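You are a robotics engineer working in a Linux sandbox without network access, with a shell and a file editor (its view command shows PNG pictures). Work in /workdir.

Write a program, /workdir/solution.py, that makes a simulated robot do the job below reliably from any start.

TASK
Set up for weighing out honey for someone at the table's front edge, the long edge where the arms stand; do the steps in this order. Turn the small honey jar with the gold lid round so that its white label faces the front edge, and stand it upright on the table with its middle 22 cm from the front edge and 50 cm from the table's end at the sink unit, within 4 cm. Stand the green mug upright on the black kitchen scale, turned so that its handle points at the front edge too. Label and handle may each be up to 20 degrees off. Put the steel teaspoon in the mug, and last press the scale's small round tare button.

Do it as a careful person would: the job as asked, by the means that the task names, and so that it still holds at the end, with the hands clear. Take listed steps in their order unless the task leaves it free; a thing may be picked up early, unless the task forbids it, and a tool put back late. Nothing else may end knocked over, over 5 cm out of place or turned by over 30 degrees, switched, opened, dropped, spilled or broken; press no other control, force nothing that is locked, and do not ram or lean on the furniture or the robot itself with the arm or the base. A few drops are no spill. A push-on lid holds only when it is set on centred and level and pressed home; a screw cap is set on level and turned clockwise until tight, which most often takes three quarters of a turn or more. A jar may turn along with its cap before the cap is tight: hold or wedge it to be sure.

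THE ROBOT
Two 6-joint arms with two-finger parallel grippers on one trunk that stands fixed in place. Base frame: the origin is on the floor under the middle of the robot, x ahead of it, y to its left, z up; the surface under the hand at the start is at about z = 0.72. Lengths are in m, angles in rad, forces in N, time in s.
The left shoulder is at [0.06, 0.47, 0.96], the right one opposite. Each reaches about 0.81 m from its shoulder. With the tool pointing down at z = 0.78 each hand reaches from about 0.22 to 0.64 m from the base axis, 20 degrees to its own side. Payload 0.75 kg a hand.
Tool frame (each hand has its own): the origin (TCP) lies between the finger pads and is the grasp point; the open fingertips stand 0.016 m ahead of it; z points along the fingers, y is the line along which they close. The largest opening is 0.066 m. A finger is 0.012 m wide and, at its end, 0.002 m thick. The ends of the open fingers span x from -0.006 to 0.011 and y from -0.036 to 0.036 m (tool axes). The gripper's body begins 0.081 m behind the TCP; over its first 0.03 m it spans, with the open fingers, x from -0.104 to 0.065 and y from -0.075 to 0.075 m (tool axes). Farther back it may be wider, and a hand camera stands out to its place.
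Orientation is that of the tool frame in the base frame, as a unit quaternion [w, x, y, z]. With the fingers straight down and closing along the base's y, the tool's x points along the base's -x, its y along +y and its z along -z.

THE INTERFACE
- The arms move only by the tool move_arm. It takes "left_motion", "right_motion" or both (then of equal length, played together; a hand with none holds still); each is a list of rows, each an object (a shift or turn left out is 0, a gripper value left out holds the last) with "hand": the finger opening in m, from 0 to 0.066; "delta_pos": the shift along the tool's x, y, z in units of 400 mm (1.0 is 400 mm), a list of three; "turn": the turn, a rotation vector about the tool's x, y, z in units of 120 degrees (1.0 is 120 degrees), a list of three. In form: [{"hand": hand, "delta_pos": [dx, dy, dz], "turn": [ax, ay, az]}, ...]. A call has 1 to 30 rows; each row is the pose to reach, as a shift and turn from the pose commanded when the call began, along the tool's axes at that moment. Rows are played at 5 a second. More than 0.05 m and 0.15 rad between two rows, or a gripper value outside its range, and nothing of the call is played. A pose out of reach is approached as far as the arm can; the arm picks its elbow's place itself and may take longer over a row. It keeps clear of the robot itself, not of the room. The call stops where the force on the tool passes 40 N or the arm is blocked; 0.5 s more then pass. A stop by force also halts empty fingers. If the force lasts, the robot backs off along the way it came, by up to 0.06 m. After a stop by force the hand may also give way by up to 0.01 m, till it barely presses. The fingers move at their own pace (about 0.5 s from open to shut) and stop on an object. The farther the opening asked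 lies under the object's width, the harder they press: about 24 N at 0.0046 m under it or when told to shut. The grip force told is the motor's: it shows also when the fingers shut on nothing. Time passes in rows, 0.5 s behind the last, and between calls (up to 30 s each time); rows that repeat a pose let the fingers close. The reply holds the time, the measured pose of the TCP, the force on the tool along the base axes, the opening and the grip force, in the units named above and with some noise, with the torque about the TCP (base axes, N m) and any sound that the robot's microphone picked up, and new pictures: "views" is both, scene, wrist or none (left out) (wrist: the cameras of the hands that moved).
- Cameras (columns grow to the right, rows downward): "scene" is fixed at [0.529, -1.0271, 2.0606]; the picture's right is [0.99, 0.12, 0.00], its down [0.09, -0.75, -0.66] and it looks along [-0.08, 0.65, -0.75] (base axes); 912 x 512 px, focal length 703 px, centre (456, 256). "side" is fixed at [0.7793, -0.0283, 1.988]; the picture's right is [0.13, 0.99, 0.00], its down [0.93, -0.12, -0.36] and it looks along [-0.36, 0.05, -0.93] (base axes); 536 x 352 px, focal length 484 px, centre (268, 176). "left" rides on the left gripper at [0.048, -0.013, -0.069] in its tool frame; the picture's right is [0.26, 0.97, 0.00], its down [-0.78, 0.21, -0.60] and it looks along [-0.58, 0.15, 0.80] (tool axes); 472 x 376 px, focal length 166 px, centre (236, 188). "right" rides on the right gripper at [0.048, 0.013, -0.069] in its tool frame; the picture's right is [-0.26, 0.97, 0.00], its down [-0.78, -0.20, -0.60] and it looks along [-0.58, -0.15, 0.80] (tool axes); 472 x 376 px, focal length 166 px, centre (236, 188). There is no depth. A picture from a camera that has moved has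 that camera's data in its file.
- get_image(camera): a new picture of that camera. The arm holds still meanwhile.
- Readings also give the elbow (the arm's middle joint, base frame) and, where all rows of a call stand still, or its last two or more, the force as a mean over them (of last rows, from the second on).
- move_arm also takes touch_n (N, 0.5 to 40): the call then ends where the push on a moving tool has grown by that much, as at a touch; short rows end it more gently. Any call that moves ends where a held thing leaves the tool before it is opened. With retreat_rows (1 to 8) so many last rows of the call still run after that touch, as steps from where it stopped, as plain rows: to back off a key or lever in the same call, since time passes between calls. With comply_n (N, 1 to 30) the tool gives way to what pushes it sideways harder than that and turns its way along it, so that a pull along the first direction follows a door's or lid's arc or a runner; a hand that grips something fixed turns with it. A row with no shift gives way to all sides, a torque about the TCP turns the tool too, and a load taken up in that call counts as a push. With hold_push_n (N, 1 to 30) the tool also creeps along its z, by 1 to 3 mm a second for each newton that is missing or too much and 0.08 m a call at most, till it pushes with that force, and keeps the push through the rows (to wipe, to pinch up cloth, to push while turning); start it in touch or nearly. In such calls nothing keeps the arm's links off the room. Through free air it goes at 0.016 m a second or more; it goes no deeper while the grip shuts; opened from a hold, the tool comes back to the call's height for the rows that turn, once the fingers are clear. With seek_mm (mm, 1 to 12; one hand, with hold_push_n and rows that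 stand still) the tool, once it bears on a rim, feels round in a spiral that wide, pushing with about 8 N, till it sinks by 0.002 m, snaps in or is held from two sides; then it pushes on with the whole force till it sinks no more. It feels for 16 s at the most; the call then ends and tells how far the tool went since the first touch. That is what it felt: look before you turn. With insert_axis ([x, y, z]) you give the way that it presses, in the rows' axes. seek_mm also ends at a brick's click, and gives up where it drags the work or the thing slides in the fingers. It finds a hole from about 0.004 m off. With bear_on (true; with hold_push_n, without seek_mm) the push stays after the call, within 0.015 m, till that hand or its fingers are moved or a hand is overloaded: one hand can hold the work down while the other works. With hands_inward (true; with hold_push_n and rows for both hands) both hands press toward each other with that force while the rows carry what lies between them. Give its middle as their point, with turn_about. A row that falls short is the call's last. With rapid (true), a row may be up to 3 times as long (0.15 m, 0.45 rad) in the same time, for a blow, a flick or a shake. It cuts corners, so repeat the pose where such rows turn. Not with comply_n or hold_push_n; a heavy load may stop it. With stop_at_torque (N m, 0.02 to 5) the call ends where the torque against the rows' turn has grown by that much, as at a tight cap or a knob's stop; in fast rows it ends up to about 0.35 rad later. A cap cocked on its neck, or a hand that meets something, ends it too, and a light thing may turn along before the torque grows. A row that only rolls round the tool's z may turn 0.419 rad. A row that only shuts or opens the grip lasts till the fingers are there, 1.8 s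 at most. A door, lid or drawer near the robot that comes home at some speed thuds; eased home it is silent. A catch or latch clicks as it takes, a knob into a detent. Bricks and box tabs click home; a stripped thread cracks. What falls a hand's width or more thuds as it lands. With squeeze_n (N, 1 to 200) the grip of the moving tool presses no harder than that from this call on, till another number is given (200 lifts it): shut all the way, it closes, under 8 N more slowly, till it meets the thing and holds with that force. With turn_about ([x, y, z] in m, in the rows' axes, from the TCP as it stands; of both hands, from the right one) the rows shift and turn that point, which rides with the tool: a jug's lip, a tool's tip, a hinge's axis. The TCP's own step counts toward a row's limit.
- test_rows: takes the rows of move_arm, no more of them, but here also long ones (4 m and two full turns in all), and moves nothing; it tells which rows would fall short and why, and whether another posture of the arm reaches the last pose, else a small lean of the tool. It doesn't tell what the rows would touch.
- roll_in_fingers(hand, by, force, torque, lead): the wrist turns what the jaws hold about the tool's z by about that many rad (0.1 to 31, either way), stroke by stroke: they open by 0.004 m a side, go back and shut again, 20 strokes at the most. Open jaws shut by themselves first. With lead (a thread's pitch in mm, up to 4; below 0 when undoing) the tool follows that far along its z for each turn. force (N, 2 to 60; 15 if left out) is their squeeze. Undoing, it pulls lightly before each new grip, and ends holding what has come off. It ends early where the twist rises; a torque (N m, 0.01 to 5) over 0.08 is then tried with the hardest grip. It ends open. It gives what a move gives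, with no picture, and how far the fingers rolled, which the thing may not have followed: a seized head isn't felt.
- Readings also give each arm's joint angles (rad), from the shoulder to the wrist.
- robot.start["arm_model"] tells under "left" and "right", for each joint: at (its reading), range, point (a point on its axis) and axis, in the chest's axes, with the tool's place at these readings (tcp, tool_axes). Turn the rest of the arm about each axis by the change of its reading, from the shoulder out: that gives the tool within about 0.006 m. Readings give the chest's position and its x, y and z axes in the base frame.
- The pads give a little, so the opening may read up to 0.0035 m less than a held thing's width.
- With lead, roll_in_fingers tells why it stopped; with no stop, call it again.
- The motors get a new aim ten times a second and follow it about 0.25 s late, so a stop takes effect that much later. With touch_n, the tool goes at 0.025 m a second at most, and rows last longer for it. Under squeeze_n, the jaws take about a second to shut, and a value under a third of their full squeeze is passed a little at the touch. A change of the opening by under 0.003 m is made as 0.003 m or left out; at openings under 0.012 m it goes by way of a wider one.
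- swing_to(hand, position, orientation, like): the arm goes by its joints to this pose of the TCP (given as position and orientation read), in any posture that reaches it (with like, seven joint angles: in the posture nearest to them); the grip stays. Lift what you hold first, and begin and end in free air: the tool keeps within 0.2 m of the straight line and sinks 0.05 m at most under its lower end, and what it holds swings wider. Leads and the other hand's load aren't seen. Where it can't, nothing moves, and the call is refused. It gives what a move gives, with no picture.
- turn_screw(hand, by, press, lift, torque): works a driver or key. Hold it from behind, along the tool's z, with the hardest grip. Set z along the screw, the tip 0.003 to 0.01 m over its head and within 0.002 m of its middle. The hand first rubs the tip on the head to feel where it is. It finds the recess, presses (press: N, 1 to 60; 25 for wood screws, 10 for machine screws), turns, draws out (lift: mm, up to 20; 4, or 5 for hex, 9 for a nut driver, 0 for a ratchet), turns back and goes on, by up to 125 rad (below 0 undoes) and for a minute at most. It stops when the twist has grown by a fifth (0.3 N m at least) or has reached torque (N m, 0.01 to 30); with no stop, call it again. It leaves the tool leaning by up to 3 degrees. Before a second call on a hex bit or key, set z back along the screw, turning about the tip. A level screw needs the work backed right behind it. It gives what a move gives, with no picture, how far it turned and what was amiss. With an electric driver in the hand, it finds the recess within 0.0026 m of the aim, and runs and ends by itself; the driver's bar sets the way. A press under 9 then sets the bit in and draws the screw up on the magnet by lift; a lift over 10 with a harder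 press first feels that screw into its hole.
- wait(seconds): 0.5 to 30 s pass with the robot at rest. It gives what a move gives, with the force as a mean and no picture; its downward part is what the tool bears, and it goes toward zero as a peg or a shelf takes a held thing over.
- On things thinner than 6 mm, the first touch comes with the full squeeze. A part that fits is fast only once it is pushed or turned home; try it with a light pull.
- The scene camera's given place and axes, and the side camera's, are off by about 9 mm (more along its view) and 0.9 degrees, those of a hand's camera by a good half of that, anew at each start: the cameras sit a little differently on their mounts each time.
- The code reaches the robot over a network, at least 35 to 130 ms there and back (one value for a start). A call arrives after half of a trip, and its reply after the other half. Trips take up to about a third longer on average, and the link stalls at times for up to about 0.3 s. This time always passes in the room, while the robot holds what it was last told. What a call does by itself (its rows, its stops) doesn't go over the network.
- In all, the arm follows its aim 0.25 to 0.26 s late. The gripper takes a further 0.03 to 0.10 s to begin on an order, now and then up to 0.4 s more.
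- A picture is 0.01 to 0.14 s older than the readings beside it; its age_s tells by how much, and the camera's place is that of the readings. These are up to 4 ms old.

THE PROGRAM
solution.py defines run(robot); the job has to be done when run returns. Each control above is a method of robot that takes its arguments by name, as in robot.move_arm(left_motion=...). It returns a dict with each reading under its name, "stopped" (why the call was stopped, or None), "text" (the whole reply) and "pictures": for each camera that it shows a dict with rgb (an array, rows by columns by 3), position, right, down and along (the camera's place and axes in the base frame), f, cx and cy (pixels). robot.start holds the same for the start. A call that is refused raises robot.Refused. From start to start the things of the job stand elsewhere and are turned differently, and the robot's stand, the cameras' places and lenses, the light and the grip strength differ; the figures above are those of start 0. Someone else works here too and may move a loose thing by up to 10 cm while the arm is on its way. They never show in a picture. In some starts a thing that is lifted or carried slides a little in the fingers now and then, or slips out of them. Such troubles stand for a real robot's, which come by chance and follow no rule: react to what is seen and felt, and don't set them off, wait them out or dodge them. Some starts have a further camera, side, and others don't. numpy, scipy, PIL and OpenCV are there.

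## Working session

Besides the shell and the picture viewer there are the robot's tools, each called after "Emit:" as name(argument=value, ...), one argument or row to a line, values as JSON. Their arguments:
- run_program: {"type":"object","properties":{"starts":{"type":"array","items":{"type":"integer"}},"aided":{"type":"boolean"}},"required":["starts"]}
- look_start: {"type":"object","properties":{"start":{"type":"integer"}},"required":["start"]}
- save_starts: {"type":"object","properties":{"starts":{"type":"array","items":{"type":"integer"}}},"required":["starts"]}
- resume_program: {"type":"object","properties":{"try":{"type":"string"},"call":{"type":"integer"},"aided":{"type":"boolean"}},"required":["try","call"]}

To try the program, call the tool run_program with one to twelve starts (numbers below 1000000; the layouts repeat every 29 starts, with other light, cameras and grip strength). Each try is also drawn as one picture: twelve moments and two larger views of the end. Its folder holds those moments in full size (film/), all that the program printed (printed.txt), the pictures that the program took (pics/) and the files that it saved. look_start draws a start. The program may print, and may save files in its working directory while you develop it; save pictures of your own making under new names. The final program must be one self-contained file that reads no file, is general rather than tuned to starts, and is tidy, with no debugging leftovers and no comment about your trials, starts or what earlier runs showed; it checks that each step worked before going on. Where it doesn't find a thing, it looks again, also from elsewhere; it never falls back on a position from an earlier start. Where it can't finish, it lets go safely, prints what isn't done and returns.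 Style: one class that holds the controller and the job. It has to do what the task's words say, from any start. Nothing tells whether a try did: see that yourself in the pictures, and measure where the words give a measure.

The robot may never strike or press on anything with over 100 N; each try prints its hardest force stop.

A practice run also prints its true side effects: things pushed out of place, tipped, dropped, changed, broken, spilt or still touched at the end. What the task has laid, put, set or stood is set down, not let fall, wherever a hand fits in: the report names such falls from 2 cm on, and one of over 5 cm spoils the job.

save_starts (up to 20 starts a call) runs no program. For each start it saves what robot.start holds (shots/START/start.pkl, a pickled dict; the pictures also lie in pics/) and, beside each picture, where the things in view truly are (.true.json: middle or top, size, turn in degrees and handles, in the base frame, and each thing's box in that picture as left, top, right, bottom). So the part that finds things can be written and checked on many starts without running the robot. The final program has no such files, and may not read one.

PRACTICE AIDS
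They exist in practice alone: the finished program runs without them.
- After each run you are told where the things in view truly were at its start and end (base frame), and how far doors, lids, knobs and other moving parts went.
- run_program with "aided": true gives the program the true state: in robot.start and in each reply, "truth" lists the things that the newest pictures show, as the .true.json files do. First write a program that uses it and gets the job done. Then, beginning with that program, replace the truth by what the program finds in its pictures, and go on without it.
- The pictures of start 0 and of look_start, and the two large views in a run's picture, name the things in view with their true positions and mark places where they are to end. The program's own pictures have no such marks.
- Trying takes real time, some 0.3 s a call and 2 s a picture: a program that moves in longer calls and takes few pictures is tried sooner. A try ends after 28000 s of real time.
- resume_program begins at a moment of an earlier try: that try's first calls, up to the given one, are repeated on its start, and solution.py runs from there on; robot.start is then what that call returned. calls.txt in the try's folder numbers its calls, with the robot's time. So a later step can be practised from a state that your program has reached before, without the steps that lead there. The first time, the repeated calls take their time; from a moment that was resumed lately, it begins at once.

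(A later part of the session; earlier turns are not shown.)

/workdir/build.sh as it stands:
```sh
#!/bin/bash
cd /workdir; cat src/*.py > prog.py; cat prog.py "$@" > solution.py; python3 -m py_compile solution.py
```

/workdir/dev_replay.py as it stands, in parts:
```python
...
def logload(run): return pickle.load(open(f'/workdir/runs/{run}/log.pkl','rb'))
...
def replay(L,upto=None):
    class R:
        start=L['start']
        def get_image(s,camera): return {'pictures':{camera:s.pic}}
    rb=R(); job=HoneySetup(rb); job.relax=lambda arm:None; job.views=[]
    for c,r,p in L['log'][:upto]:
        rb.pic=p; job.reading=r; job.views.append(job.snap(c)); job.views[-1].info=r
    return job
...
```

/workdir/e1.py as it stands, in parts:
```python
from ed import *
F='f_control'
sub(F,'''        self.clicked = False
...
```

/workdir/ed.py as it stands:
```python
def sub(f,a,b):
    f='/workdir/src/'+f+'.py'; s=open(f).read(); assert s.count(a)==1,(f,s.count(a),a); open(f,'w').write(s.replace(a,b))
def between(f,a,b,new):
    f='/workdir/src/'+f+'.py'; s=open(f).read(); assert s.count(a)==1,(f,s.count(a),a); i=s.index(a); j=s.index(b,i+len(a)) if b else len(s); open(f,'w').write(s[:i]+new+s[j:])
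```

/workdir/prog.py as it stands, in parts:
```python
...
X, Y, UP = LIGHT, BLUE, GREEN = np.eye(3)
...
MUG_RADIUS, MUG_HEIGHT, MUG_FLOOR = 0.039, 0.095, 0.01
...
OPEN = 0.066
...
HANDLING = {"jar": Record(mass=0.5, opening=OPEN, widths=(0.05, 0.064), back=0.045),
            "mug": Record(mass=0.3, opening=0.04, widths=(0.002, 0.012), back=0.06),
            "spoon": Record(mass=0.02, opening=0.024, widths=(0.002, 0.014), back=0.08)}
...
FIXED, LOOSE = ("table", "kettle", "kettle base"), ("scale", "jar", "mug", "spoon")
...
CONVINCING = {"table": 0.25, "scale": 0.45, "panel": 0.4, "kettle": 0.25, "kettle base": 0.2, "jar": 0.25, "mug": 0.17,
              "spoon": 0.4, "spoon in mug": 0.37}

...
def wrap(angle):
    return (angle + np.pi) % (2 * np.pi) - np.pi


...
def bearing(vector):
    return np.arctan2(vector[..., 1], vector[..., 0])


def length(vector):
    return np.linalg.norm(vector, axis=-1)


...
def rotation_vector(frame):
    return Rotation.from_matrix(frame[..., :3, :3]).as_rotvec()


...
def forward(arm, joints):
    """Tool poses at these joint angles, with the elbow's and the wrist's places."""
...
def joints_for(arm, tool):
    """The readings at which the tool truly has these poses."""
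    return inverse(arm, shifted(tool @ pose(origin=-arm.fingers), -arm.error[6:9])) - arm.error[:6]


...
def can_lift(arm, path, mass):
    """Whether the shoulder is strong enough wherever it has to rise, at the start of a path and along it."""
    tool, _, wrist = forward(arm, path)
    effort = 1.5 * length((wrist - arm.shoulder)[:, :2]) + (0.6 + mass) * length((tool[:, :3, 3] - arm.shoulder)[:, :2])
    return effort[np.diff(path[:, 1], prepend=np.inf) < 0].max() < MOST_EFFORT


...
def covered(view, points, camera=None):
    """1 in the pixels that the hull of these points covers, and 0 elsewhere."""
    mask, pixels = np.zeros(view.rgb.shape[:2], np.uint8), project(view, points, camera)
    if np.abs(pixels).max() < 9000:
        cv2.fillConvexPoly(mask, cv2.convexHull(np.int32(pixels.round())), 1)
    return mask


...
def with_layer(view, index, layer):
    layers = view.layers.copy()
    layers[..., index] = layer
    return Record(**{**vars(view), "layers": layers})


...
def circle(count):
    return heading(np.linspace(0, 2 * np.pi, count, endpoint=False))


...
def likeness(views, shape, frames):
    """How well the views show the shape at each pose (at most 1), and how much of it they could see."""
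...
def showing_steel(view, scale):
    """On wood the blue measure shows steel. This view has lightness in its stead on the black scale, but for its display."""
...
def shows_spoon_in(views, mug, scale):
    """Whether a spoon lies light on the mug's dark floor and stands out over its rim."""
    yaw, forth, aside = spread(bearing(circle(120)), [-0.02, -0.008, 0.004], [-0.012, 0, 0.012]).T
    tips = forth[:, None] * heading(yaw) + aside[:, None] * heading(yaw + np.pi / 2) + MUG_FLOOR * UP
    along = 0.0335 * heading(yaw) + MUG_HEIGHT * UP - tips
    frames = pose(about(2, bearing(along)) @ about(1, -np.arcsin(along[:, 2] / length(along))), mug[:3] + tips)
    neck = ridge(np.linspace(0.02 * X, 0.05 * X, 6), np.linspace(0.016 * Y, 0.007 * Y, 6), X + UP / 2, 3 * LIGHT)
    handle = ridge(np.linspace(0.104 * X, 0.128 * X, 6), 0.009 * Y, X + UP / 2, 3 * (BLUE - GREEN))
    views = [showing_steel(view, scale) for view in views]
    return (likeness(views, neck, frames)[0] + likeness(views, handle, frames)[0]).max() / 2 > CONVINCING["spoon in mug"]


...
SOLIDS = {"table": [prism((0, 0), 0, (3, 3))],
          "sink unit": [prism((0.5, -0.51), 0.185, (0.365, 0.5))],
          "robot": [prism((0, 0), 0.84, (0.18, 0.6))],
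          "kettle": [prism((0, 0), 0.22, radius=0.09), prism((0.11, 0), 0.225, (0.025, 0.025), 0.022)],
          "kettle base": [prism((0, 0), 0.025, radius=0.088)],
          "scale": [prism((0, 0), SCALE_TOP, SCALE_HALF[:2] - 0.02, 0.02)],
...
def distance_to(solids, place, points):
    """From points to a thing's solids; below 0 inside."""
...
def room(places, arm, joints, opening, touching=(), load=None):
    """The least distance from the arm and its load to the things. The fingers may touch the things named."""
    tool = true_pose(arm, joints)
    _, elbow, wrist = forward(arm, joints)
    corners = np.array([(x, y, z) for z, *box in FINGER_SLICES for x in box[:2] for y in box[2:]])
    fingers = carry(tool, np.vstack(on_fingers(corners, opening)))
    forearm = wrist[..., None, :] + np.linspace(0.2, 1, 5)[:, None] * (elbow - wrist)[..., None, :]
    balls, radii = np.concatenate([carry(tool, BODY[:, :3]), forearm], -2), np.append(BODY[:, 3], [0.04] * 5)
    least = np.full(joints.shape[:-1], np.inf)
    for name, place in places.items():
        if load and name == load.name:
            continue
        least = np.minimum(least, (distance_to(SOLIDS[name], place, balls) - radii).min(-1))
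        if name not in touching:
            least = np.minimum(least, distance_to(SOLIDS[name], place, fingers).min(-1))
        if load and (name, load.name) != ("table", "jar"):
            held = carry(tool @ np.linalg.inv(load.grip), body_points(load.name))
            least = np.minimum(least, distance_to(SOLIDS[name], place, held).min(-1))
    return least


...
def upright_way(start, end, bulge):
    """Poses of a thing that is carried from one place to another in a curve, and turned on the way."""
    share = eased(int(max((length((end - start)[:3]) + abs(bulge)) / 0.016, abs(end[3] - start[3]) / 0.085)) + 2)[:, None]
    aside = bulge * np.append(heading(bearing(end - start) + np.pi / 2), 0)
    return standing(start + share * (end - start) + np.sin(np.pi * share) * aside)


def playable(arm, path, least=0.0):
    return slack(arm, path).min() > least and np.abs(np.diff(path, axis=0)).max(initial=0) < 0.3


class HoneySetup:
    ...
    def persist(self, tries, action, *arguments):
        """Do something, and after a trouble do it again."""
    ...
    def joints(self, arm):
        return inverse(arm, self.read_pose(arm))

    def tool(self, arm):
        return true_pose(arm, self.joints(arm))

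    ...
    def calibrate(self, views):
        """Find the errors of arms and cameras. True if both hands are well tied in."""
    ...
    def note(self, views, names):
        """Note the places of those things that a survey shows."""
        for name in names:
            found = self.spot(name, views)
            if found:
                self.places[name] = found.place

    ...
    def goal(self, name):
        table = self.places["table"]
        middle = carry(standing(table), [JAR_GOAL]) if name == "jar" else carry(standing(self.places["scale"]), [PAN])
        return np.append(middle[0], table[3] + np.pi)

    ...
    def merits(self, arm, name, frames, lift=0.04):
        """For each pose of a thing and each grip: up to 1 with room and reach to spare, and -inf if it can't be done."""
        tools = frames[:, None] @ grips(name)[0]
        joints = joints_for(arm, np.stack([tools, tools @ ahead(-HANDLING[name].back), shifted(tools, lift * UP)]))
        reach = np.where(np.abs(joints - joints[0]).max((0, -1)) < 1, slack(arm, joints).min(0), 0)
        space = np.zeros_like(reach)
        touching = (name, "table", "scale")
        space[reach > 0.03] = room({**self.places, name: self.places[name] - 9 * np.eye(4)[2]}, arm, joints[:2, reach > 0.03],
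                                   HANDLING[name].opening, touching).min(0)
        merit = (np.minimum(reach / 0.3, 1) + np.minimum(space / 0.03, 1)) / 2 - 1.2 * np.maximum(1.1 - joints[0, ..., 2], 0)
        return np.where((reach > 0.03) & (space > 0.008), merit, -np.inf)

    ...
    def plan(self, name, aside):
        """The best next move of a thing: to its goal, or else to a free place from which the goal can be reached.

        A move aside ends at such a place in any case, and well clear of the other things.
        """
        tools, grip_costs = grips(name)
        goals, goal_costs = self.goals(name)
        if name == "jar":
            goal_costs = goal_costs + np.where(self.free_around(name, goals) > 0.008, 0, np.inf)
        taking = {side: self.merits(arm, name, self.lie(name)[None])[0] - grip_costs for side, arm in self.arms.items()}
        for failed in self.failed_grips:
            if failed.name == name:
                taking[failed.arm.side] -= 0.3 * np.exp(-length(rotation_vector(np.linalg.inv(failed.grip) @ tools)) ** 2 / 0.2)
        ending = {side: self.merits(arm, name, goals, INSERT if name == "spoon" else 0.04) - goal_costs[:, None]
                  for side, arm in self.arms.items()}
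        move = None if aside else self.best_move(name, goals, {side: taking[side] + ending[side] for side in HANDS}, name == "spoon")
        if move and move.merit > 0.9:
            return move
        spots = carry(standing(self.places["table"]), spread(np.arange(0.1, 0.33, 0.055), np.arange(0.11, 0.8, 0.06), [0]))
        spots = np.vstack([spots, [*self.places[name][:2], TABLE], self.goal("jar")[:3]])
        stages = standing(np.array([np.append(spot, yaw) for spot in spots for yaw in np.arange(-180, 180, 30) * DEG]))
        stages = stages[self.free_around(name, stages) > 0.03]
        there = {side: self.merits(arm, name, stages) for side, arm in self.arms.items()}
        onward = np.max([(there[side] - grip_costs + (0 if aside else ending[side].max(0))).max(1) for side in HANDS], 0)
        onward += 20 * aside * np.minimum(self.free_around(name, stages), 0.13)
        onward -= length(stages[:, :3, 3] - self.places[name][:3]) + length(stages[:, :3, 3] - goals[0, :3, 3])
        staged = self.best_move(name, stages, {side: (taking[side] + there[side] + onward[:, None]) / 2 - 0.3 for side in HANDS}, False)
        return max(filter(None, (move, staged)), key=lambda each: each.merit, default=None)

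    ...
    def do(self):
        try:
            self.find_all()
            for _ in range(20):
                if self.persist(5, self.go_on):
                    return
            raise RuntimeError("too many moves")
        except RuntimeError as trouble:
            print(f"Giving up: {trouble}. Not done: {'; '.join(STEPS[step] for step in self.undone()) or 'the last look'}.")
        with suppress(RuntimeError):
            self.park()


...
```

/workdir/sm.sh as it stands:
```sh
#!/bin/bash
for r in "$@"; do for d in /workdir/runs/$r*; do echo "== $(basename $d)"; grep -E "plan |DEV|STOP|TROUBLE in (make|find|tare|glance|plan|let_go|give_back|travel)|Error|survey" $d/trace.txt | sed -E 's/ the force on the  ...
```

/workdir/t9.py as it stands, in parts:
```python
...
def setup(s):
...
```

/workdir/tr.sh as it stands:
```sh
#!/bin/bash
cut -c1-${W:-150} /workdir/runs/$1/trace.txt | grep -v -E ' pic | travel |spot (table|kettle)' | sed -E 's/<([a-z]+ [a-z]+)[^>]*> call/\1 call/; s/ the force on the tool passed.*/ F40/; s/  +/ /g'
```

```bash
cd /workdir && python3 - <<'EOF'
from ed import *
sub('d_find','''    views = [showing_steel(view, scale) for view in views]
    return (likeness(views, neck, frames)[0] + likeness(views, handle, frames)[0]).max() / 2 > CONVINCING["spoon in mug"]
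''','''    views, mouth = list(views), mug[:3] + 0.034 * circle(16) + MUG_HEIGHT * UP
    inside = likeness([with_layer(view, 3, view.layers[..., 3] * covered(view, mouth)) for view in views], neck, frames)[0]
    outside = likeness([showing_steel(view, scale) for view in views], handle, frames)[0]
    return (2 * inside + outside).max() / 3 > CONVINCING["spoon in mug"]
''')
sub('a_head','"spoon in mug": 0.37','"spoon in mug": 0.44')
EOF
./sm.sh 018_start11; cat runs/018_start11/printed.txt; ./tr.sh 018_start11 | tail -90
```

```text
== 018_start11
0.0 survey call 0
108.3 plan jar False -> <jar left tilt 45 yaw 105 end [ 425.2 129.5 720. -179.8] merit 1.71>
181.7 plan mug False -> <mug right tilt 0 yaw -135 end [ 419.9 -52. 738. -179.8] merit 1.92>
256.9 plan spoon False -> <spoon left tilt 0 yaw 180 end [424. -53.8 766.1 105. ] merit 1.54>
301.9 DEV DROP at [ 408.2 31.6 1096.5]
304.8 TROUBLE in travel dev drop
308.5 TROUBLE in make dev drop
388.3 plan spoon False -> <spoon left tilt 14 yaw 175 end [304.9 219. 720. -90. ] merit 1.15>
446.4 TROUBLE in make the spoon is not in the grip
538.4 plan spoon False -> <spoon left tilt 0 yaw 0 end [304.9 219. 720. -90. ] merit 1.07>
598.6 TROUBLE in make the spoon is not in the grip
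684.9 plan spoon False -> <spoon left tilt 14 yaw 175 end [304.9 219. 720. -90. ] merit 1.01>
742.4 TROUBLE in make the spoon is not in the grip
834.1 plan spoon False -> <spoon left tilt 0 yaw 0 end [304.9 219. 720. -90. ] merit 0.92>
888.6 TROUBLE in make the spoon is not in the grip
Trying again: dev drop
Trying again: the spoon is not in the grip
Trying again: the spoon is not in the grip
Trying again: the spoon is not in the grip
Giving up: the spoon is not in the grip. Not done: put the spoon in the mug; press the tare button.
 296.3 insert spoon left call 158
 298.1 line left 0.007 miss [ 1.8 -1. 0.3] calls 1 w 7.4
 301.9 DEV DROP at [ 408.2 31.6 1096.5]
 304.8 TROUBLE in insert dev drop
 304.8 give_back spoon left call 162
 304.8 let_go spoon left call 162
 308.5 line left 0.007 miss [3.8 0.4 2.2] calls 2 w 0.0
 308.5 TROUBLE in make dev drop
 308.5 TROUBLE in advance dev drop
 308.5 look_again call 164
 308.5 find mug call 164
 347.6 spot mug -> [424.4 -53.4 738. 180. ] score 0.70 seen 1.28 doubt 6
 370.1 find spoon call 188
 388.3 spot spoon -> [330. 101. 720. 137.3] score 0.62 seen 2.00 doubt 0
 388.3 advance spoon call 196
 388.3 plan spoon False -> <spoon left tilt 14 yaw 175 end [304.9 219. 720. -90. ] merit 1.15>
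 388.3 make spoon left call 196
 388.3 take spoon left call 196
 428.3 glance spoon left call 204
 430.1 search spoon 0.03 -> [324.8 100. 720. 138.5] score 0.53 seen 1.00 doubt 0
 432.4 line left 0.008 0.0015 miss [0.1 0.7 0.1] calls 1 w 24.0
 433.8 line left 0.005 0.002 miss [ 1.5 -0.1 -0.2] calls 1 w 24.0
 440.7 lower left 0.02 0.002 False tips [355.2 72. 726.7] F [-7.0, 11.4, 10.4] calls 9
 443.4 set_opening left 0.0 w 0.0 f 25.0
 443.4 TROUBLE in take the spoon is not in the grip
 443.4 let_go spoon left call 223
 446.4 line left 0.007 miss [ 3.6 -1.7 1.5] calls 1 w 0.0
 446.4 TROUBLE in make the spoon is not in the grip
 446.4 TROUBLE in advance the spoon is not in the grip
 446.4 look_again call 224
 446.4 find mug call 224
 488.0 spot mug -> [424.1 -53.4 738. 180. ] score 0.70 seen 1.32 doubt 6
 508.5 find spoon call 248
 538.4 spot spoon -> [326.5 100. 720. 138.1] score 0.64 seen 2.00 doubt 0
 538.4 advance spoon call 258
 538.4 plan spoon False -> <spoon left tilt 0 yaw 0 end [304.9 219. 720. -90. ] merit 1.07>
 538.4 make spoon left call 258
 538.4 take spoon left call 258
 573.2 glance spoon left call 265
 575.0 search spoon 0.03 -> [333.3 96.7 720.8 135.3] score 0.65 seen 0.95 doubt 0
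 579.5 line left 0.008 0.0015 miss [0.3 0.4 0.5] calls 4 w 24.3
 582.3 line left 0.005 0.002 miss [-0.5 -0.7 0.3] calls 3 w 24.3
 589.8 lower left 0.02 0.002 False tips [363. 68.5 724.7] F [-7.6, 12.5, 10.2] calls 10
 592.5 set_opening left 0.0 w 1.9 f 31.9
 592.5 TROUBLE in take the spoon is not in the grip
 592.5 let_go spoon left call 290
 595.7 set_opening left 0.024 w 23.8 f 0.2
 598.6 line left 0.007 miss [-4.5 -0.3 3.8] calls 1 w 23.8
 598.6 TROUBLE in make the spoon is not in the grip
 598.6 TROUBLE in advance the spoon is not in the grip
 598.6 look_again call 293
 598.6 find mug call 293
 634.4 spot mug -> [424.4 -53.1 738. 178. ] score 0.68 seen 1.20 doubt 6
 655.2 find spoon call 316
 684.9 spot spoon -> [328.5 97.4 720. 140. ] score 0.68 seen 2.00 doubt 0
 684.9 advance spoon call 326
 684.9 plan spoon False -> <spoon left tilt 14 yaw 175 end [304.9 219. 720. -90. ] merit 1.01>
 684.9 make spoon left call 326
 684.9 take spoon left call 326
 722.9 glance spoon left call 334
 724.8 search spoon 0.03 -> [324. 97.8 720. 140.6] score 0.63 seen 1.00 doubt 0
 728.6 line left 0.008 0.0015 miss [-1.3 0.1 0.2] calls 3 w 24.0
 729.9 line left 0.005 0.002 miss [ 1.1 -0.5 0.5] calls 1 w 24.0
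 736.7 lower left 0.02 0.002 False tips [354.5 72.3 726.8] F [-7.5, 15.2, 13.0] calls 9
 739.4 set_opening left 0.0 w 0.0 f 25.5
 739.4 TROUBLE in take the spoon is not in the grip
 739.4 let_go spoon left call 355
 742.4 line left 0.007 miss [3. 0.3 2.6] calls 1 w 0.0
 742.4 TROUBLE in make the spoon is not in the grip
 742.4 TROUBLE in advance the spoon is not in the grip
 742.4 look_again call 356
 742.4 find mug call 356
 785.4 spot mug -> [424.2 -53.2 738. 179. ] score 0.68 seen 1.20 doubt 7
 806.1 find spoon call 381
 834.1 spot spoon -> [327.9 97.6 720. 139.5] score 0.67 seen 1.94 doubt 0
 834.1 advance spoon call 391
 834.1 plan spoon False -> <spoon left tilt 0 yaw 0 end [304.9 219. 720. -90. ] merit 0.92>
 834.1 make spoon left call 391
 834.1 take spoon left call 391
 868.5 glance spoon left call 398
 870.4 search spoon 0.03 -> [327.6 98.3 720. 139.4] score 0.57 seen 1.00 doubt 0
 874.2 line left 0.008 0.0015 miss [-0.2 0.8 0.1] calls 3 w 24.2
 875.4 line left 0.005 0.002 miss [ 1.5 0. -1.1] calls 1 w 24.2
 882.9 lower left 0.02 0.002 False tips [359.6 68.5 724.8] F [-6.3, 11.9, 8.1] calls 10
 885.6 set_opening left 0.0 w 0.0 f 24.7
 885.6 TROUBLE in take the spoon is not in the grip
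 885.6 let_go spoon left call 420
 888.6 line left 0.007 miss [-0.6 -0.1 -0.9] calls 1 w 0.0
 888.6 TROUBLE in make the spoon is not in the grip
 888.6 TROUBLE in advance the spoon is not in the grip
```

```bash
cd /workdir && python3 - <<'EOF'
from ed import *
sub('e_plan','''    """The least distance from the arm and its load to the things. The fingers may touch the things named."""''',
'''    """The least distance from the arm and its load to the things. The fingers may touch those named, best only just."""''')
sub('e_plan','''        if name not in touching:
            least = np.minimum(least, distance_to(SOLIDS[name], place, fingers).min(-1))
''','''        gap = distance_to(SOLIDS[name], place, fingers).min(-1)
        least = np.minimum(least, np.maximum(0.03 + 5 * gap, 0.01) if name in touching else gap)
''')
sub('f_control','''        touching = (name, "table", "scale")
        space[reach > 0.03] = room({**self.places, name: self.places[name] - 9 * np.eye(4)[2]}, arm, joints[:2, reach > 0.03],
                                   HANDLING[name].opening, touching).min(0)
''','''        others = {other: place for other, place in self.places.items() if other != name}
        space[reach > 0.03] = room(others, arm, joints[:2, reach > 0.03], HANDLING[name].opening, ("table", "scale")).min(0)
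''')
sub('f_control','''            if failed.name == name:
                taking[failed.arm.side] -= 0.3 * np.exp(-length(rotation_vector(np.linalg.inv(failed.grip) @ tools)) ** 2 / 0.2)
''','''            if failed.name == name:
                change = np.linalg.inv(failed.grip) @ tools
                taking[failed.arm.side] -= 0.3 * np.exp(-(length(rotation_vector(change)) / 0.45) ** 2)
                for merit in taking.values():
                    merit -= 0.3 * np.exp(-(length(change[:, :3, 3]) / 0.025) ** 2)
''')
sub('f_control','self.persist(5, self.go_on)','self.persist(8, self.go_on)')
EOF
./build.sh && cat t9.py | head -50 && time python3 t9.py 2>&1 | tail -32
```

```text
from dev_replay import *
from dev_common import truth, load
import sys
np.set_printoptions(precision=0,suppress=True,linewidth=170)
def desc(x):
    g=x.grip; return '%s %s t%.0f m%.2f'%(x.name,x.arm.side[0],np.degrees(np.arcsin(-g[2,0])),x.merit)
def setup(s):
    P=true_places(truth(s))
    class R: start=load(s)
    job=HoneySetup(R()); job.places.update({k:v for k,v in P.items() if k!='panel'}); job.places['sink unit']=P['table']; job.unsure.clear(); job.txt=''
    for k in HANDLING: job.places[k][2]=TABLE
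    def make(m):
        name=m.name; job.txt+=' | '+desc(m)
        if m.into_mug:
            job.txt+=' in, tilt %.0f'%np.degrees(np.arccos(-(m.end@m.grip)[2,2])); del job.places['spoon']; job.places['spoon in mug']=job.places['mug']; return
        job.txt+=' slide' if job.carry_way(m.arm,name,m.grip,job.places[name],m.end).slides else ''
        job.places[name]=np.append(m.end[:3,3],bearing(m.end[:3,0])); job.txt+=str((job.places[name]-job.goal(name))[:2]*1e3)
    job.make=make
    return job
def play(job):
    for k in range(12):
        st=job.undone()[0]
        if st=='tare': job.way_to_button(); return True
        try: job.advance(st)
        except RuntimeError as e: job.txt+=' FAIL '+str(e); return False
    job.txt+=' LOOP'
if __name__=='__main__':
    for s in (map(int,sys.argv[1:]) if sys.argv[1:] else range(29)):
        job=setup(s); t0=time.time(); fa=job.free_around('spoon',job.lie('spoon')[None])[0]; play(job)
        print(s,'%.0f'%(fa*1e3),job.txt,'%.0fs'%(time.time()-t0),flush=True)
0 115  | jar l t35 m1.76 slide[0. 0.] | mug r t0 m2.00[0. 0.] | spoon l t-15 m1.68 in, tilt 67 1s
1 122  | jar l t12 m2.00 slide[0. 0.] | mug r t0 m2.00[0. 0.] | spoon l t-28 m1.76 in, tilt 54 1s
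2 81  | jar l t12 m2.00 slide[0. 0.] | mug r t0 m1.88[0. 0.] | spoon l t-15 m1.50 in, tilt 67 1s
3 122  | jar l t35 m1.22 slide[0. 0.] | mug r t0 m1.65[0. 0.] | spoon l t-15 m1.50 in, tilt 67 1s
4 37  | jar l t12 m2.00 slide[0. 0.] | mug r t0 m2.00[0. 0.] | spoon l t-28 m1.76 in, tilt 54 1s
5 92  | jar l t45 m1.71 slide[0. 0.] | mug r t0 m2.00[0. 0.] | spoon l t-15 m1.63 in, tilt 67 1s
6 56  | jar r t12 m1.90 slide[0. 0.] | mug r t0 m2.00[0. 0.] | spoon l t-15 m1.26[ -3. 329.] | spoon r t-15 m1.68 in, tilt 67 4s
7 81  | jar l t24 m1.90 slide[0. 0.] | mug r t0 m2.00[0. 0.] | spoon l t0 m1.24 in, tilt 72 1s
8 69  | jar l t35 m1.19 slide[0. 0.] | mug r t-12 m1.78[0. 0.] | spoon l t-28 m1.76 in, tilt 54 1s
9 77  | jar l t45 m1.68 slide[0. 0.] | mug r t-12 m1.23[  -3. -211.] | mug r t24 m1.66[0. 0.] | spoon l t-15 m1.30 in, tilt 67 4s
10 80  | jar l t12 m2.00 slide[0. 0.] | mug r t0 m1.88[0. 0.] | spoon l t-15 m1.55 in, tilt 67 1s
11 124  | jar l t45 m1.71 slide[0. 0.] | mug r t0 m1.89[0. 0.] | spoon l t-15 m1.57 in, tilt 67 1s
12 89  | jar l t12 m1.91 slide[0. 0.] | mug r t0 m2.00[0. 0.] | spoon l t0 m1.54 in, tilt 72 1s
13 84  | jar l t24 m1.82 slide[0. 0.] | mug r t0 m1.71[0. 0.] | spoon l t-28 m1.54 in, tilt 54 1s
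14 72  | jar l t45 m1.69 slide[0. 0.] | mug r t0 m2.00[0. 0.] | spoon l t-15 m1.67 in, tilt 67 1s
15 76  | jar l t12 m2.00 slide[0. 0.] | mug r t0 m2.00[0. 0.] | spoon l t0 m1.34[-91. 319.] | spoon l t-28 m1.76 in, tilt 54 4s
16 123  | jar l t12 m2.00 slide[0. 0.] | mug r t0 m2.00[0. 0.] | spoon l t-28 m1.76 in, tilt 54 1s
17 99  | jar l t12 m2.00 slide[0. 0.] | mug r t0 m2.00[0. 0.] | spoon l t-15 m1.64 in, tilt 67 1s
18 128  | jar l t12 m2.00 slide[0. 0.] | mug r t0 m1.83[0. 0.] | spoon l t-15 m1.68 in, tilt 67 1s
19 74  | jar l t35 m0.98 slide[0. 0.] | mug r t0 m2.00[0. 0.] | spoon l t-28 m1.76 in, tilt 54 1s
20 115  | jar l t12 m2.00 slide[0. 0.] | mug r t0 m1.84[0. 0.] | spoon l t0 m1.54 in, tilt 72 1s
21 100  | jar l t45 m1.54 slide[0. 0.] | mug r t0 m2.00[0. 0.] | spoon l t-28 m1.76 in, tilt 54 1s
22 148  | jar l t45 m1.71 slide[0. 0.] | mug r t0 m2.00[0. 0.] | spoon l t-28 m1.76 in, tilt 54 1s
23 73  | jar l t24 m1.90 slide[0. 0.] | mug r t0 m1.88[0. 0.] | spoon l t-15 m1.39 in, tilt 67 1s
24 95  | jar l t45 m1.60 slide[0. 0.] | mug r t0 m2.00[0. 0.] | spoon l t-28 m1.76 in, tilt 54 1s
25 62  | jar l t12 m2.00 slide[0. 0.] | mug r t0 m2.00[0. 0.] | spoon l t0 m1.11 in, tilt 72 1s
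26 61  | jar l t35 m1.80 slide[0. 0.] | mug r t0 m2.00[0. 0.] | spoon l t-15 m1.49 in, tilt 67 1s
27 76  | jar l t35 m1.66 slide[0. 0.] | mug r t0 m2.00[0. 0.] | spoon l t0 m1.41 in, tilt 72 1s
28 66  | jar l t35 m1.80 slide[0. 0.] | mug r t24 m1.34[0. 0.] | spoon l t-28 m1.76 in, tilt 54 1s
real	0m40.289s
user	0m38.918s
sys	0m1.559s
```

```bash
cd /workdir && cat > t42.py <<'EOF'
from t9 import *
for s in range(0,29,2):
    job=setup(s); m=job.plan('jar',False); st=job.places['jar']; arm=m.arm
    fr=upright_way(np.array([*st[:2],.74,st[3]]),np.array([*m.end[:2,3],.74,st[3]+wrap(bearing(m.end[:3,0])-st[3])]),0)
    path=joints_for(arm,fr@m.grip); tool,_,wrist=forward(arm,path)
    eff=1.5*length((wrist-arm.shoulder)[:,:2])+1.1*length((tool[:,:3,3]-arm.shoulder)[:,:2])
    print(s,st[:2]*1e3,job.goal('jar')[:2]*1e3,arm.side,'%.2f %.2f'%(eff[0],eff[-1]),can_lift(arm,path,.5),playable(arm,path),room(job.places,arm,path,OPEN,load=Record(name='jar',grip=m.grip)).min()*1e3)
EOF
python3 t42.py
```

```text
0 [585.  60.] [425. 129.] left 1.54 1.15 False True 24.535097704275756
2 [513. 198.] [425. 179.] left 1.36 1.25 False True 59.03388857258178
4 [531. 150.] [425. 129.] left 1.43 1.33 False True 37.879570096037696
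6 [ 588. -185.] [425. -71.] right 1.50 1.41 False True 2.6011849953386816
8 [572.  23.] [425. 129.] left 1.61 1.36 False True 2.000000000000019
10 [521. 147.] [425. 179.] left 1.40 1.18 False True 32.718041886127935
12 [525. 105.] [425. 129.] left 1.48 1.34 False True 40.90004174721377
14 [575.  44.] [475.  79.] left 1.54 1.29 False True 31.233683138802235
16 [515. 115.] [425. 129.] left 1.44 1.35 False True 47.69814601201382
18 [513. 110.] [425. 129.] left 1.44 1.26 False True 42.767394699500684
20 [526. 148.] [425. 129.] left 1.43 1.27 False True 49.33842192815904
22 [593.  63.] [425. 129.] left 1.53 1.32 False True 28.477194949590206
24 [586.  31.] [425. 129.] left 1.56 1.26 False True 9.58429363665275
26 [572.  53.] [425. 129.] left 1.53 1.27 False True 16.866385937782418
28 [587. 111.] [425. 229.] left 1.47 1.29 False True 2.000000000000019
```

```bash
cd /workdir && ./build.sh devrun.py
```

```text
(no output)
```

Emit:
run_program(
  starts=[16,17,18,19,20,21,22,23,24,25,26,27],
  aided=false,
)

```text
start 16: the program ran to its end; ended at 446 s after 229 calls; force stops 0; side effects: none; picture: runs/019_start16/film.png
truly, at the start (base frame, m): honey jar middle [0.515, 0.115, 0.768], turned 109.0 degrees; pale worktable top top [0.578, 0.36, 0.72], turned -90.0 degrees; mug middle [0.472, -0.301, 0.767], turned -19.0 degrees; kitchen scale pan top [0.418, -0.05, 0.738], turned -90.0 degrees; teaspoon middle [0.353, 0.361, 0.727], turned 136.0 degrees; kitchen scale tare button middle [0.314, -0.105, 0.739], slid to -0.0 (shut 0.0, open 0.002); lid middle [0.515, 0.115, 0.812], turned 109.0 degrees; kitchen scale middle [0.4, -0.05, 0.729], turned -90.0 degrees; kettle switch middle [0.522, 0.498, 0.937], turned to 0.0 degrees (shut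 0.0, open 14.0)
truly, at the end (base frame, m): honey jar middle [0.425, 0.126, 0.768], turned -91.0 degrees; pale worktable top top [0.578, 0.36, 0.72], turned -90.0 degrees; mug middle [0.401, -0.051, 0.785], turned -179.0 degrees; kitchen scale pan top [0.418, -0.05, 0.738], turned -90.0 degrees; teaspoon middle [0.416, -0.073, 0.809], turned 86.0 degrees; kitchen scale tare button middle [0.314, -0.105, 0.739], slid to -0.0 (shut 0.0, open 0.002); kettle switch middle [0.522, 0.498, 0.937], turned to 0.0 degrees (shut 0.0, open 14.0); sponge middle [0.45, -0.72, 0.926]; kettle lid middle [0.609, 0.559, 0.926], turned to -0.0 degrees (shut 0.0, open 78.0)
truly, parts that move: kitchen scale tare button slides from 0 (shut) to 2 (open) mm: -0 at the start, -0 to 2 on the way, -0 at the end; kettle switch turns from 0 (shut) to 14 (open) degrees: 0 at the start, 0 to 0 on the way, 0 at the end; kettle lid turns from 0 (shut) to 78 (open) degrees: -0 at the start, -0 to -0 on the way, -0 at the end; top left sink unit drawer slides from 0 (shut) to 475 (open) mm: 0 at the start, 0 to 0 on the way, 0 at the end
Trying again: the mug is not where it was

start 17: the program did not end by itself; ended at 108 s after 57 calls; force stops 0; side effects: none; picture: runs/019_start17/film.png
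truly, at the start (base frame, m): honey jar middle [0.51, 0.114, 0.768], turned 142.0 degrees; pale worktable top top [0.578, 0.36, 0.72], turned -90.0 degrees; mug middle [0.473, -0.232, 0.767], turned 170.0 degrees; kitchen scale pan top [0.418, -0.05, 0.738], turned -90.0 degrees; teaspoon middle [0.405, 0.266, 0.727], turned 23.0 degrees; kitchen scale tare button middle [0.314, -0.105, 0.739], slid to -0.0 (shut 0.0, open 0.002); kitchen scale middle [0.4, -0.05, 0.729], turned -90.0 degrees; lid middle [0.51, 0.114, 0.812], turned 142.0 degrees
truly, at the end (base frame, m): honey jar middle [0.51, 0.114, 0.768], turned 142.0 degrees; pale worktable top top [0.578, 0.36, 0.72], turned -90.0 degrees; mug middle [0.473, -0.232, 0.767], turned 170.0 degrees; kitchen scale pan top [0.418, -0.05, 0.738], turned -90.0 degrees; teaspoon middle [0.405, 0.266, 0.727], turned 23.0 degrees; kitchen scale tare button middle [0.314, -0.105, 0.739], slid to -0.0 (shut 0.0, open 0.002); kettle switch middle [0.522, 0.498, 0.937], turned to 0.0 degrees (shut 0.0, open 14.0); sponge middle [0.45, -0.72, 0.926]; kettle lid middle [0.609, 0.559, 0.926], turned to -0.0 degrees (shut 0.0, open 78.0); electric kettle middle [0.58, 0.539, 0.829], turned -145.0 degrees
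truly, parts that move: kitchen scale tare button slides from 0 (shut) to 2 (open) mm: -0 at the start, -0 to -0 on the way, -0 at the end; kettle switch turns from 0 (shut) to 14 (open) degrees: 0 at the start, 0 to 0 on the way, 0 at the end; kettle lid turns from 0 (shut) to 78 (open) degrees: -0 at the start, -0 to -0 on the way, -0 at the end; top left sink unit drawer slides from 0 (shut) to 475 (open) mm: 0 at the start, 0 to 0 on the way, 0 at the end

start 18: the program ran to its end; ended at 462 s after 239 calls; force stops 0; side effects: none; picture: runs/019_start18/film.png
truly, at the start (base frame, m): honey jar middle [0.513, 0.11, 0.768], turned -148.0 degrees; pale worktable top top [0.578, 0.36, 0.72], turned -90.0 degrees; mug middle [0.465, -0.306, 0.767], turned -132.0 degrees; kitchen scale pan top [0.418, -0.05, 0.738], turned -90.0 degrees; teaspoon middle [0.409, 0.304, 0.727], turned 163.0 degrees; kitchen scale tare button middle [0.314, -0.105, 0.739], slid to -0.0 (shut 0.0, open 0.002); lid middle [0.513, 0.11, 0.812], turned -148.0 degrees; kitchen scale middle [0.4, -0.05, 0.729], turned -90.0 degrees; kettle switch middle [0.522, 0.498, 0.937], turned to 0.0 degrees (shut 0.0, open 14.0); kettle base middle [0.68, 0.22, 0.732], turned -90.0 degrees
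truly, at the end (base frame, m): honey jar middle [0.425, 0.126, 0.768], turned -87.0 degrees; pale worktable top top [0.578, 0.36, 0.72], turned -90.0 degrees; mug middle [0.399, -0.052, 0.785], turned -178.0 degrees; kitchen scale pan top [0.418, -0.05, 0.738], turned -90.0 degrees; teaspoon middle [0.412, -0.074, 0.809], turned 83.0 degrees; kitchen scale tare button middle [0.314, -0.105, 0.739], slid to -0.0 (shut 0.0, open 0.002); kettle switch middle [0.522, 0.498, 0.937], turned to 0.0 degrees (shut 0.0, open 14.0); sponge middle [0.45, -0.72, 0.926]; kettle lid middle [0.609, 0.559, 0.926], turned to -0.0 degrees (shut 0.0, open 78.0); electric kettle middle [0.58, 0.539, 0.829], turned -145.0 degrees
truly, parts that move: kitchen scale tare button slides from 0 (shut) to 2 (open) mm: -0 at the start, -0 to 2 on the way, -0 at the end; kettle switch turns from 0 (shut) to 14 (open) degrees: 0 at the start, 0 to 0 on the way, 0 at the end; kettle lid turns from 0 (shut) to 78 (open) degrees: -0 at the start, -0 to -0 on the way, -0 at the end; top left sink unit drawer slides from 0 (shut) to 475 (open) mm: 0 at the start, 0 to 0 on the way, 0 at the end; second left sink unit drawer slides from 0 (shut) to 475 (open) mm: 0 at the start, 0 to 0 on the way, 0 at the end
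Trying again: the mug is not where it was

start 19: the program ran to its end; ended at 544 s after 296 calls; force stops 0; side effects: none; picture: runs/019_start19/film.png
truly, at the start (base frame, m): honey jar middle [0.575, 0.025, 0.768], turned 130.0 degrees; pale worktable top top [0.578, 0.36, 0.72], turned -90.0 degrees; mug middle [0.476, -0.272, 0.767], turned -134.0 degrees; kitchen scale pan top [0.418, -0.05, 0.738], turned -90.0 degrees; teaspoon middle [0.42, 0.326, 0.727], turned 44.0 degrees; kitchen scale tare button middle [0.314, -0.105, 0.739], slid to -0.0 (shut 0.0, open 0.002); lid middle [0.575, 0.025, 0.812], turned 130.0 degrees; kitchen scale middle [0.4, -0.05, 0.729], turned -90.0 degrees; kettle switch middle [0.522, 0.498, 0.937], turned to 0.0 degrees (shut 0.0, open 14.0)
truly, at the end (base frame, m): honey jar middle [0.425, 0.131, 0.768], turned -89.0 degrees; pale worktable top top [0.578, 0.36, 0.72], turned -90.0 degrees; mug middle [0.403, -0.048, 0.785], turned -178.0 degrees; kitchen scale pan top [0.418, -0.05, 0.738], turned -90.0 degrees; teaspoon middle [0.44, -0.059, 0.809], turned 152.0 degrees; kitchen scale tare button middle [0.314, -0.105, 0.739], slid to -0.0 (shut 0.0, open 0.002); kettle switch middle [0.522, 0.498, 0.937], turned to 0.0 degrees (shut 0.0, open 14.0); sponge middle [0.45, -0.72, 0.926]; kettle lid middle [0.609, 0.559, 0.926], turned to -0.0 degrees (shut 0.0, open 78.0)
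truly, parts that move: kitchen scale tare button slides from 0 (shut) to 2 (open) mm: -0 at the start, -0 to 2 on the way, -0 at the end; kettle switch turns from 0 (shut) to 14 (open) degrees: 0 at the start, 0 to 0 on the way, 0 at the end; kettle lid turns from 0 (shut) to 78 (open) degrees: -0 at the start, -0 to -0 on the way, -0 at the end; top left sink unit drawer slides from 0 (shut) to 475 (open) mm: 0 at the start, 0 to 0 on the way, 0 at the end; second left sink unit drawer slides from 0 (shut) to 475 (open) mm: 0 at the start, 0 to 0 on the way, 0 at the end

start 20: the program ran to its end; ended at 563 s after 265 calls; force stops 0; side effects: none; picture: runs/019_start20/film.png
truly, at the start (base frame, m): honey jar middle [0.526, 0.148, 0.768], turned 172.0 degrees; pale worktable top top [0.578, 0.36, 0.72], turned -90.0 degrees; mug middle [0.455, -0.307, 0.767], turned -129.0 degrees; kitchen scale pan top [0.418, -0.05, 0.738], turned -90.0 degrees; teaspoon middle [0.361, 0.337, 0.727], turned -119.0 degrees; kitchen scale tare button middle [0.314, -0.105, 0.739], slid to -0.0 (shut 0.0, open 0.002); kitchen scale middle [0.4, -0.05, 0.729], turned -90.0 degrees; lid middle [0.526, 0.148, 0.812], turned 172.0 degrees; tear strip middle [0.671, -0.151, 0.725], turned -90.0 degrees
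truly, at the end (base frame, m): honey jar middle [0.427, 0.127, 0.768], turned -89.0 degrees; pale worktable top top [0.578, 0.36, 0.72], turned -90.0 degrees; mug middle [0.405, -0.049, 0.785], turned 176.0 degrees; kitchen scale pan top [0.418, -0.05, 0.738], turned -90.0 degrees; teaspoon middle [0.422, -0.069, 0.807], turned 89.0 degrees; kitchen scale tare button middle [0.314, -0.105, 0.739], slid to -0.0 (shut 0.0, open 0.002); kettle switch middle [0.522, 0.498, 0.937], turned to 0.0 degrees (shut 0.0, open 14.0); sponge middle [0.45, -0.72, 0.926]; kettle lid middle [0.609, 0.559, 0.926], turned to -0.0 degrees (shut 0.0, open 78.0); electric kettle middle [0.58, 0.539, 0.829], turned -145.0 degrees
truly, parts that move: kitchen scale tare button slides from 0 (shut) to 2 (open) mm: -0 at the start, -0 to 2 on the way, -0 at the end; kettle switch turns from 0 (shut) to 14 (open) degrees: 0 at the start, 0 to 0 on the way, 0 at the end; kettle lid turns from 0 (shut) to 78 (open) degrees: -0 at the start, -0 to -0 on the way, -0 at the end; top left sink unit drawer slides from 0 (shut) to 475 (open) mm: 0 at the start, 0 to 0 on the way, 0 at the end; second left sink unit drawer slides from 0 (shut) to 475 (open) mm: 0 at the start, 0 to 0 on the way, 0 at the end

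start 21: the simulator could not run this start; take another

start 22: the simulator could not run this start; take another

start 23: the program ran to its end; ended at 434 s after 219 calls; force stops 0; side effects: none; picture: runs/019_start23/film.png
truly, at the start (base frame, m): honey jar middle [0.573, 0.124, 0.768], turned -175.0 degrees; pale worktable top top [0.578, 0.41, 0.72], turned -90.0 degrees; mug middle [0.465, -0.173, 0.767], turned 74.0 degrees; kitchen scale pan top [0.418, 0.0, 0.738], turned -90.0 degrees; teaspoon middle [0.504, 0.407, 0.727], turned 2.0 degrees; kitchen scale tare button middle [0.314, -0.055, 0.739], slid to -0.0 (shut 0.0, open 0.002); kitchen scale middle [0.4, 0.0, 0.729], turned -90.0 degrees; lid middle [0.573, 0.124, 0.812], turned -175.0 degrees
truly, at the end (base frame, m): honey jar middle [0.418, 0.178, 0.768], turned -92.0 degrees; pale worktable top top [0.578, 0.41, 0.72], turned -90.0 degrees; mug middle [0.405, 0.0, 0.785], turned -178.0 degrees; kitchen scale pan top [0.418, 0.0, 0.738], turned -90.0 degrees; teaspoon middle [0.427, -0.021, 0.809], turned 103.0 degrees; kitchen scale tare button middle [0.314, -0.055, 0.739], slid to -0.0 (shut 0.0, open 0.002); kettle switch middle [0.522, 0.548, 0.937], turned to 0.0 degrees (shut 0.0, open 14.0); sponge middle [0.45, -0.67, 0.926]; lid middle [0.418, 0.178, 0.812], turned -92.0 degrees; kettle lid middle [0.609, 0.609, 0.926], turned to -0.0 degrees (shut 0.0, open 78.0); top left sink unit drawer middle [0.581, -0.554, 0.789], slid to 0.0 (shut 0.0, open 0.475)
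truly, parts that move: kitchen scale tare button slides from 0 (shut) to 2 (open) mm: -0 at the start, -0 to 2 on the way, -0 at the end; kettle switch turns from 0 (shut) to 14 (open) degrees: 0 at the start, 0 to 0 on the way, 0 at the end; kettle lid turns from 0 (shut) to 78 (open) degrees: -0 at the start, -0 to -0 on the way, -0 at the end; top left sink unit drawer slides from 0 (shut) to 475 (open) mm: 0 at the start, 0 to 0 on the way, 0 at the end

start 24: the simulator could not run this start; take another

start 25: the simulator could not run this start; take another

start 26: the simulator could not run this start; take another

start 27: the simulator could not run this start; take another
```

```bash
cd /workdir; ls runs | grep 019; ls -la runs/019_start17; cat runs/019_start17/printed.txt; tail -5 runs/019_start17/calls.txt; free -m; dmesg 2>/dev/null | tail -5; df -h /workdir | tail -1; du -sh runs; ps aux --sort=-rss | head -8; cat /sys/fs/cgroup/memory.events /sys/fs/cgroup/memory.max /sys/fs/cgroup/memory.peak 2>/dev/null
```

```text
019_start16
019_start17
019_start18
019_start19
019_start20
019_start21
019_start22
019_start23
019_start24
019_start25
019_start26
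019_start27
total 1440
drwxr-xr-x  4 agent agent    4096 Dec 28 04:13 .
drwxr-xr-x 65 agent agent    4096 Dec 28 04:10 ..
-rw-r--r--  1 agent agent    1091 Jan  1  1970 calls.txt
drwxr-xr-x  2 agent agent    4096 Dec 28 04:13 film
-rw-r--r--  1 agent agent 1370837 Jan  1  1970 film.png
drwxr-xr-x  2 agent agent    4096 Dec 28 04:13 pics
-rw-r--r--  1 agent agent       0 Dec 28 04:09 printed.txt
-rw-r--r--  1 agent agent   80005 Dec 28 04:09 solution.py
53 98.4 s get_image
54 103.2 s move_arm
55 108.0 s move_arm
56 108.0 s get_image
57 108.1 s get_image
               total        used        free      shared  buff/cache   available
Mem:            3984         360        3413          13         433        3624
Swap:              0           0           0
/dev/vda        252G  5.4G   76G   7% /
3.5G	runs
USER       PID %CPU %MEM    VSZ   RSS TTY      STAT START   TIME COMMAND
root         1  0.4  0.3  67468 14696 ?        S<Ll Dec27   1:27 /process_api --firecracker-init --addr 0.0.0.0:2024 --max-ws-buffer-size 32768 --block-local-connections --log-vsock-port 5002 --control-vsock-port 5001 --listen-vsock-port 2024 --tcp-readiness-only --auth-required
agent     6476  0.0  0.1   7112  4232 ?        R    04:29   0:00 ps aux --sort=-rss
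agent     6461  0.0  0.0   6224  3452 ?        S    04:29   0:00 bash /dev/fd/3
agent      444  0.0  0.0   6224  3408 ?        Ss   Dec27   0:00 bash /dev/fd/3
agent     6477  0.0  0.0   7696  3200 ?        S    04:29   0:00 head -8
agent     6462  0.0  0.0   5964  3028 ?        S    04:29   0:00 bash /dev/fd/3
```

```bash
cd /workdir && cat > t43.py <<'EOF'
from dev_replay import *
import resource,tracemalloc,sys
def rss(): return resource.getrusage(resource.RUSAGE_SELF).ru_maxrss/1e3
L=logload(sys.argv[1]); L['log']=L['log'][:16]; L['lag']=None
n=sum(1 for c,r,p in L['log'] if r['stack']==['survey ']); print(n,rss())
tracemalloc.start()
def peak(t):
    c,p=tracemalloc.get_traced_memory(); print(t,'now %.0f peak %.0f rss %.0f cpu %.1f'%(c/1e6,p/1e6,rss(),time.process_time())); tracemalloc.reset_peak()
job=replay(L,n); peak('views')
print(job.calibrate(job.views)); peak('cal')
for name in FIXED+LOOSE:
    job.note(job.views,[name]); peak(name+str(job.places.get(name)))
job.places['sink unit']=job.places['table']
for name in HANDLING:
    job.plan(name,False); peak('plan '+name)
    job.plan(name,True); peak('plan aside '+name)
EOF
python3 t43.py 019_start16
```

```text
16 133.04
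views now 50 peak 51 rss 162 cpu 0.6
True
cal now 151 peak 428 rss 580 cpu 31.2
table[ 0.21  -0.37   0.72   0.006] now 151 peak 174 rss 580 cpu 32.5
kettle[ 0.604  0.553  0.72  -2.583] now 151 peak 161 rss 580 cpu 33.1
kettle base[0.677 0.222 0.72  0.   ] now 151 peak 157 rss 580 cpu 33.3
scale[ 0.401 -0.049  0.72  -0.009] now 151 peak 159 rss 580 cpu 33.8
jar[0.513 0.116 0.72  0.367] now 151 peak 169 rss 580 cpu 35.6
mug[ 0.456 -0.293  0.72  -0.332] now 151 peak 176 rss 580 cpu 40.7
spoon[0.316 0.391 0.72  2.407] now 151 peak 250 rss 580 cpu 41.6
plan jar now 151 peak 175 rss 580 cpu 41.9
plan aside jar now 151 peak 622 rss 765 cpu 48.2
plan mug now 151 peak 179 rss 765 cpu 48.5
plan aside mug now 151 peak 304 rss 765 cpu 51.5
plan spoon now 151 peak 366 rss 765 cpu 54.4
plan aside spoon now 151 peak 366 rss 765 cpu 57.4
```

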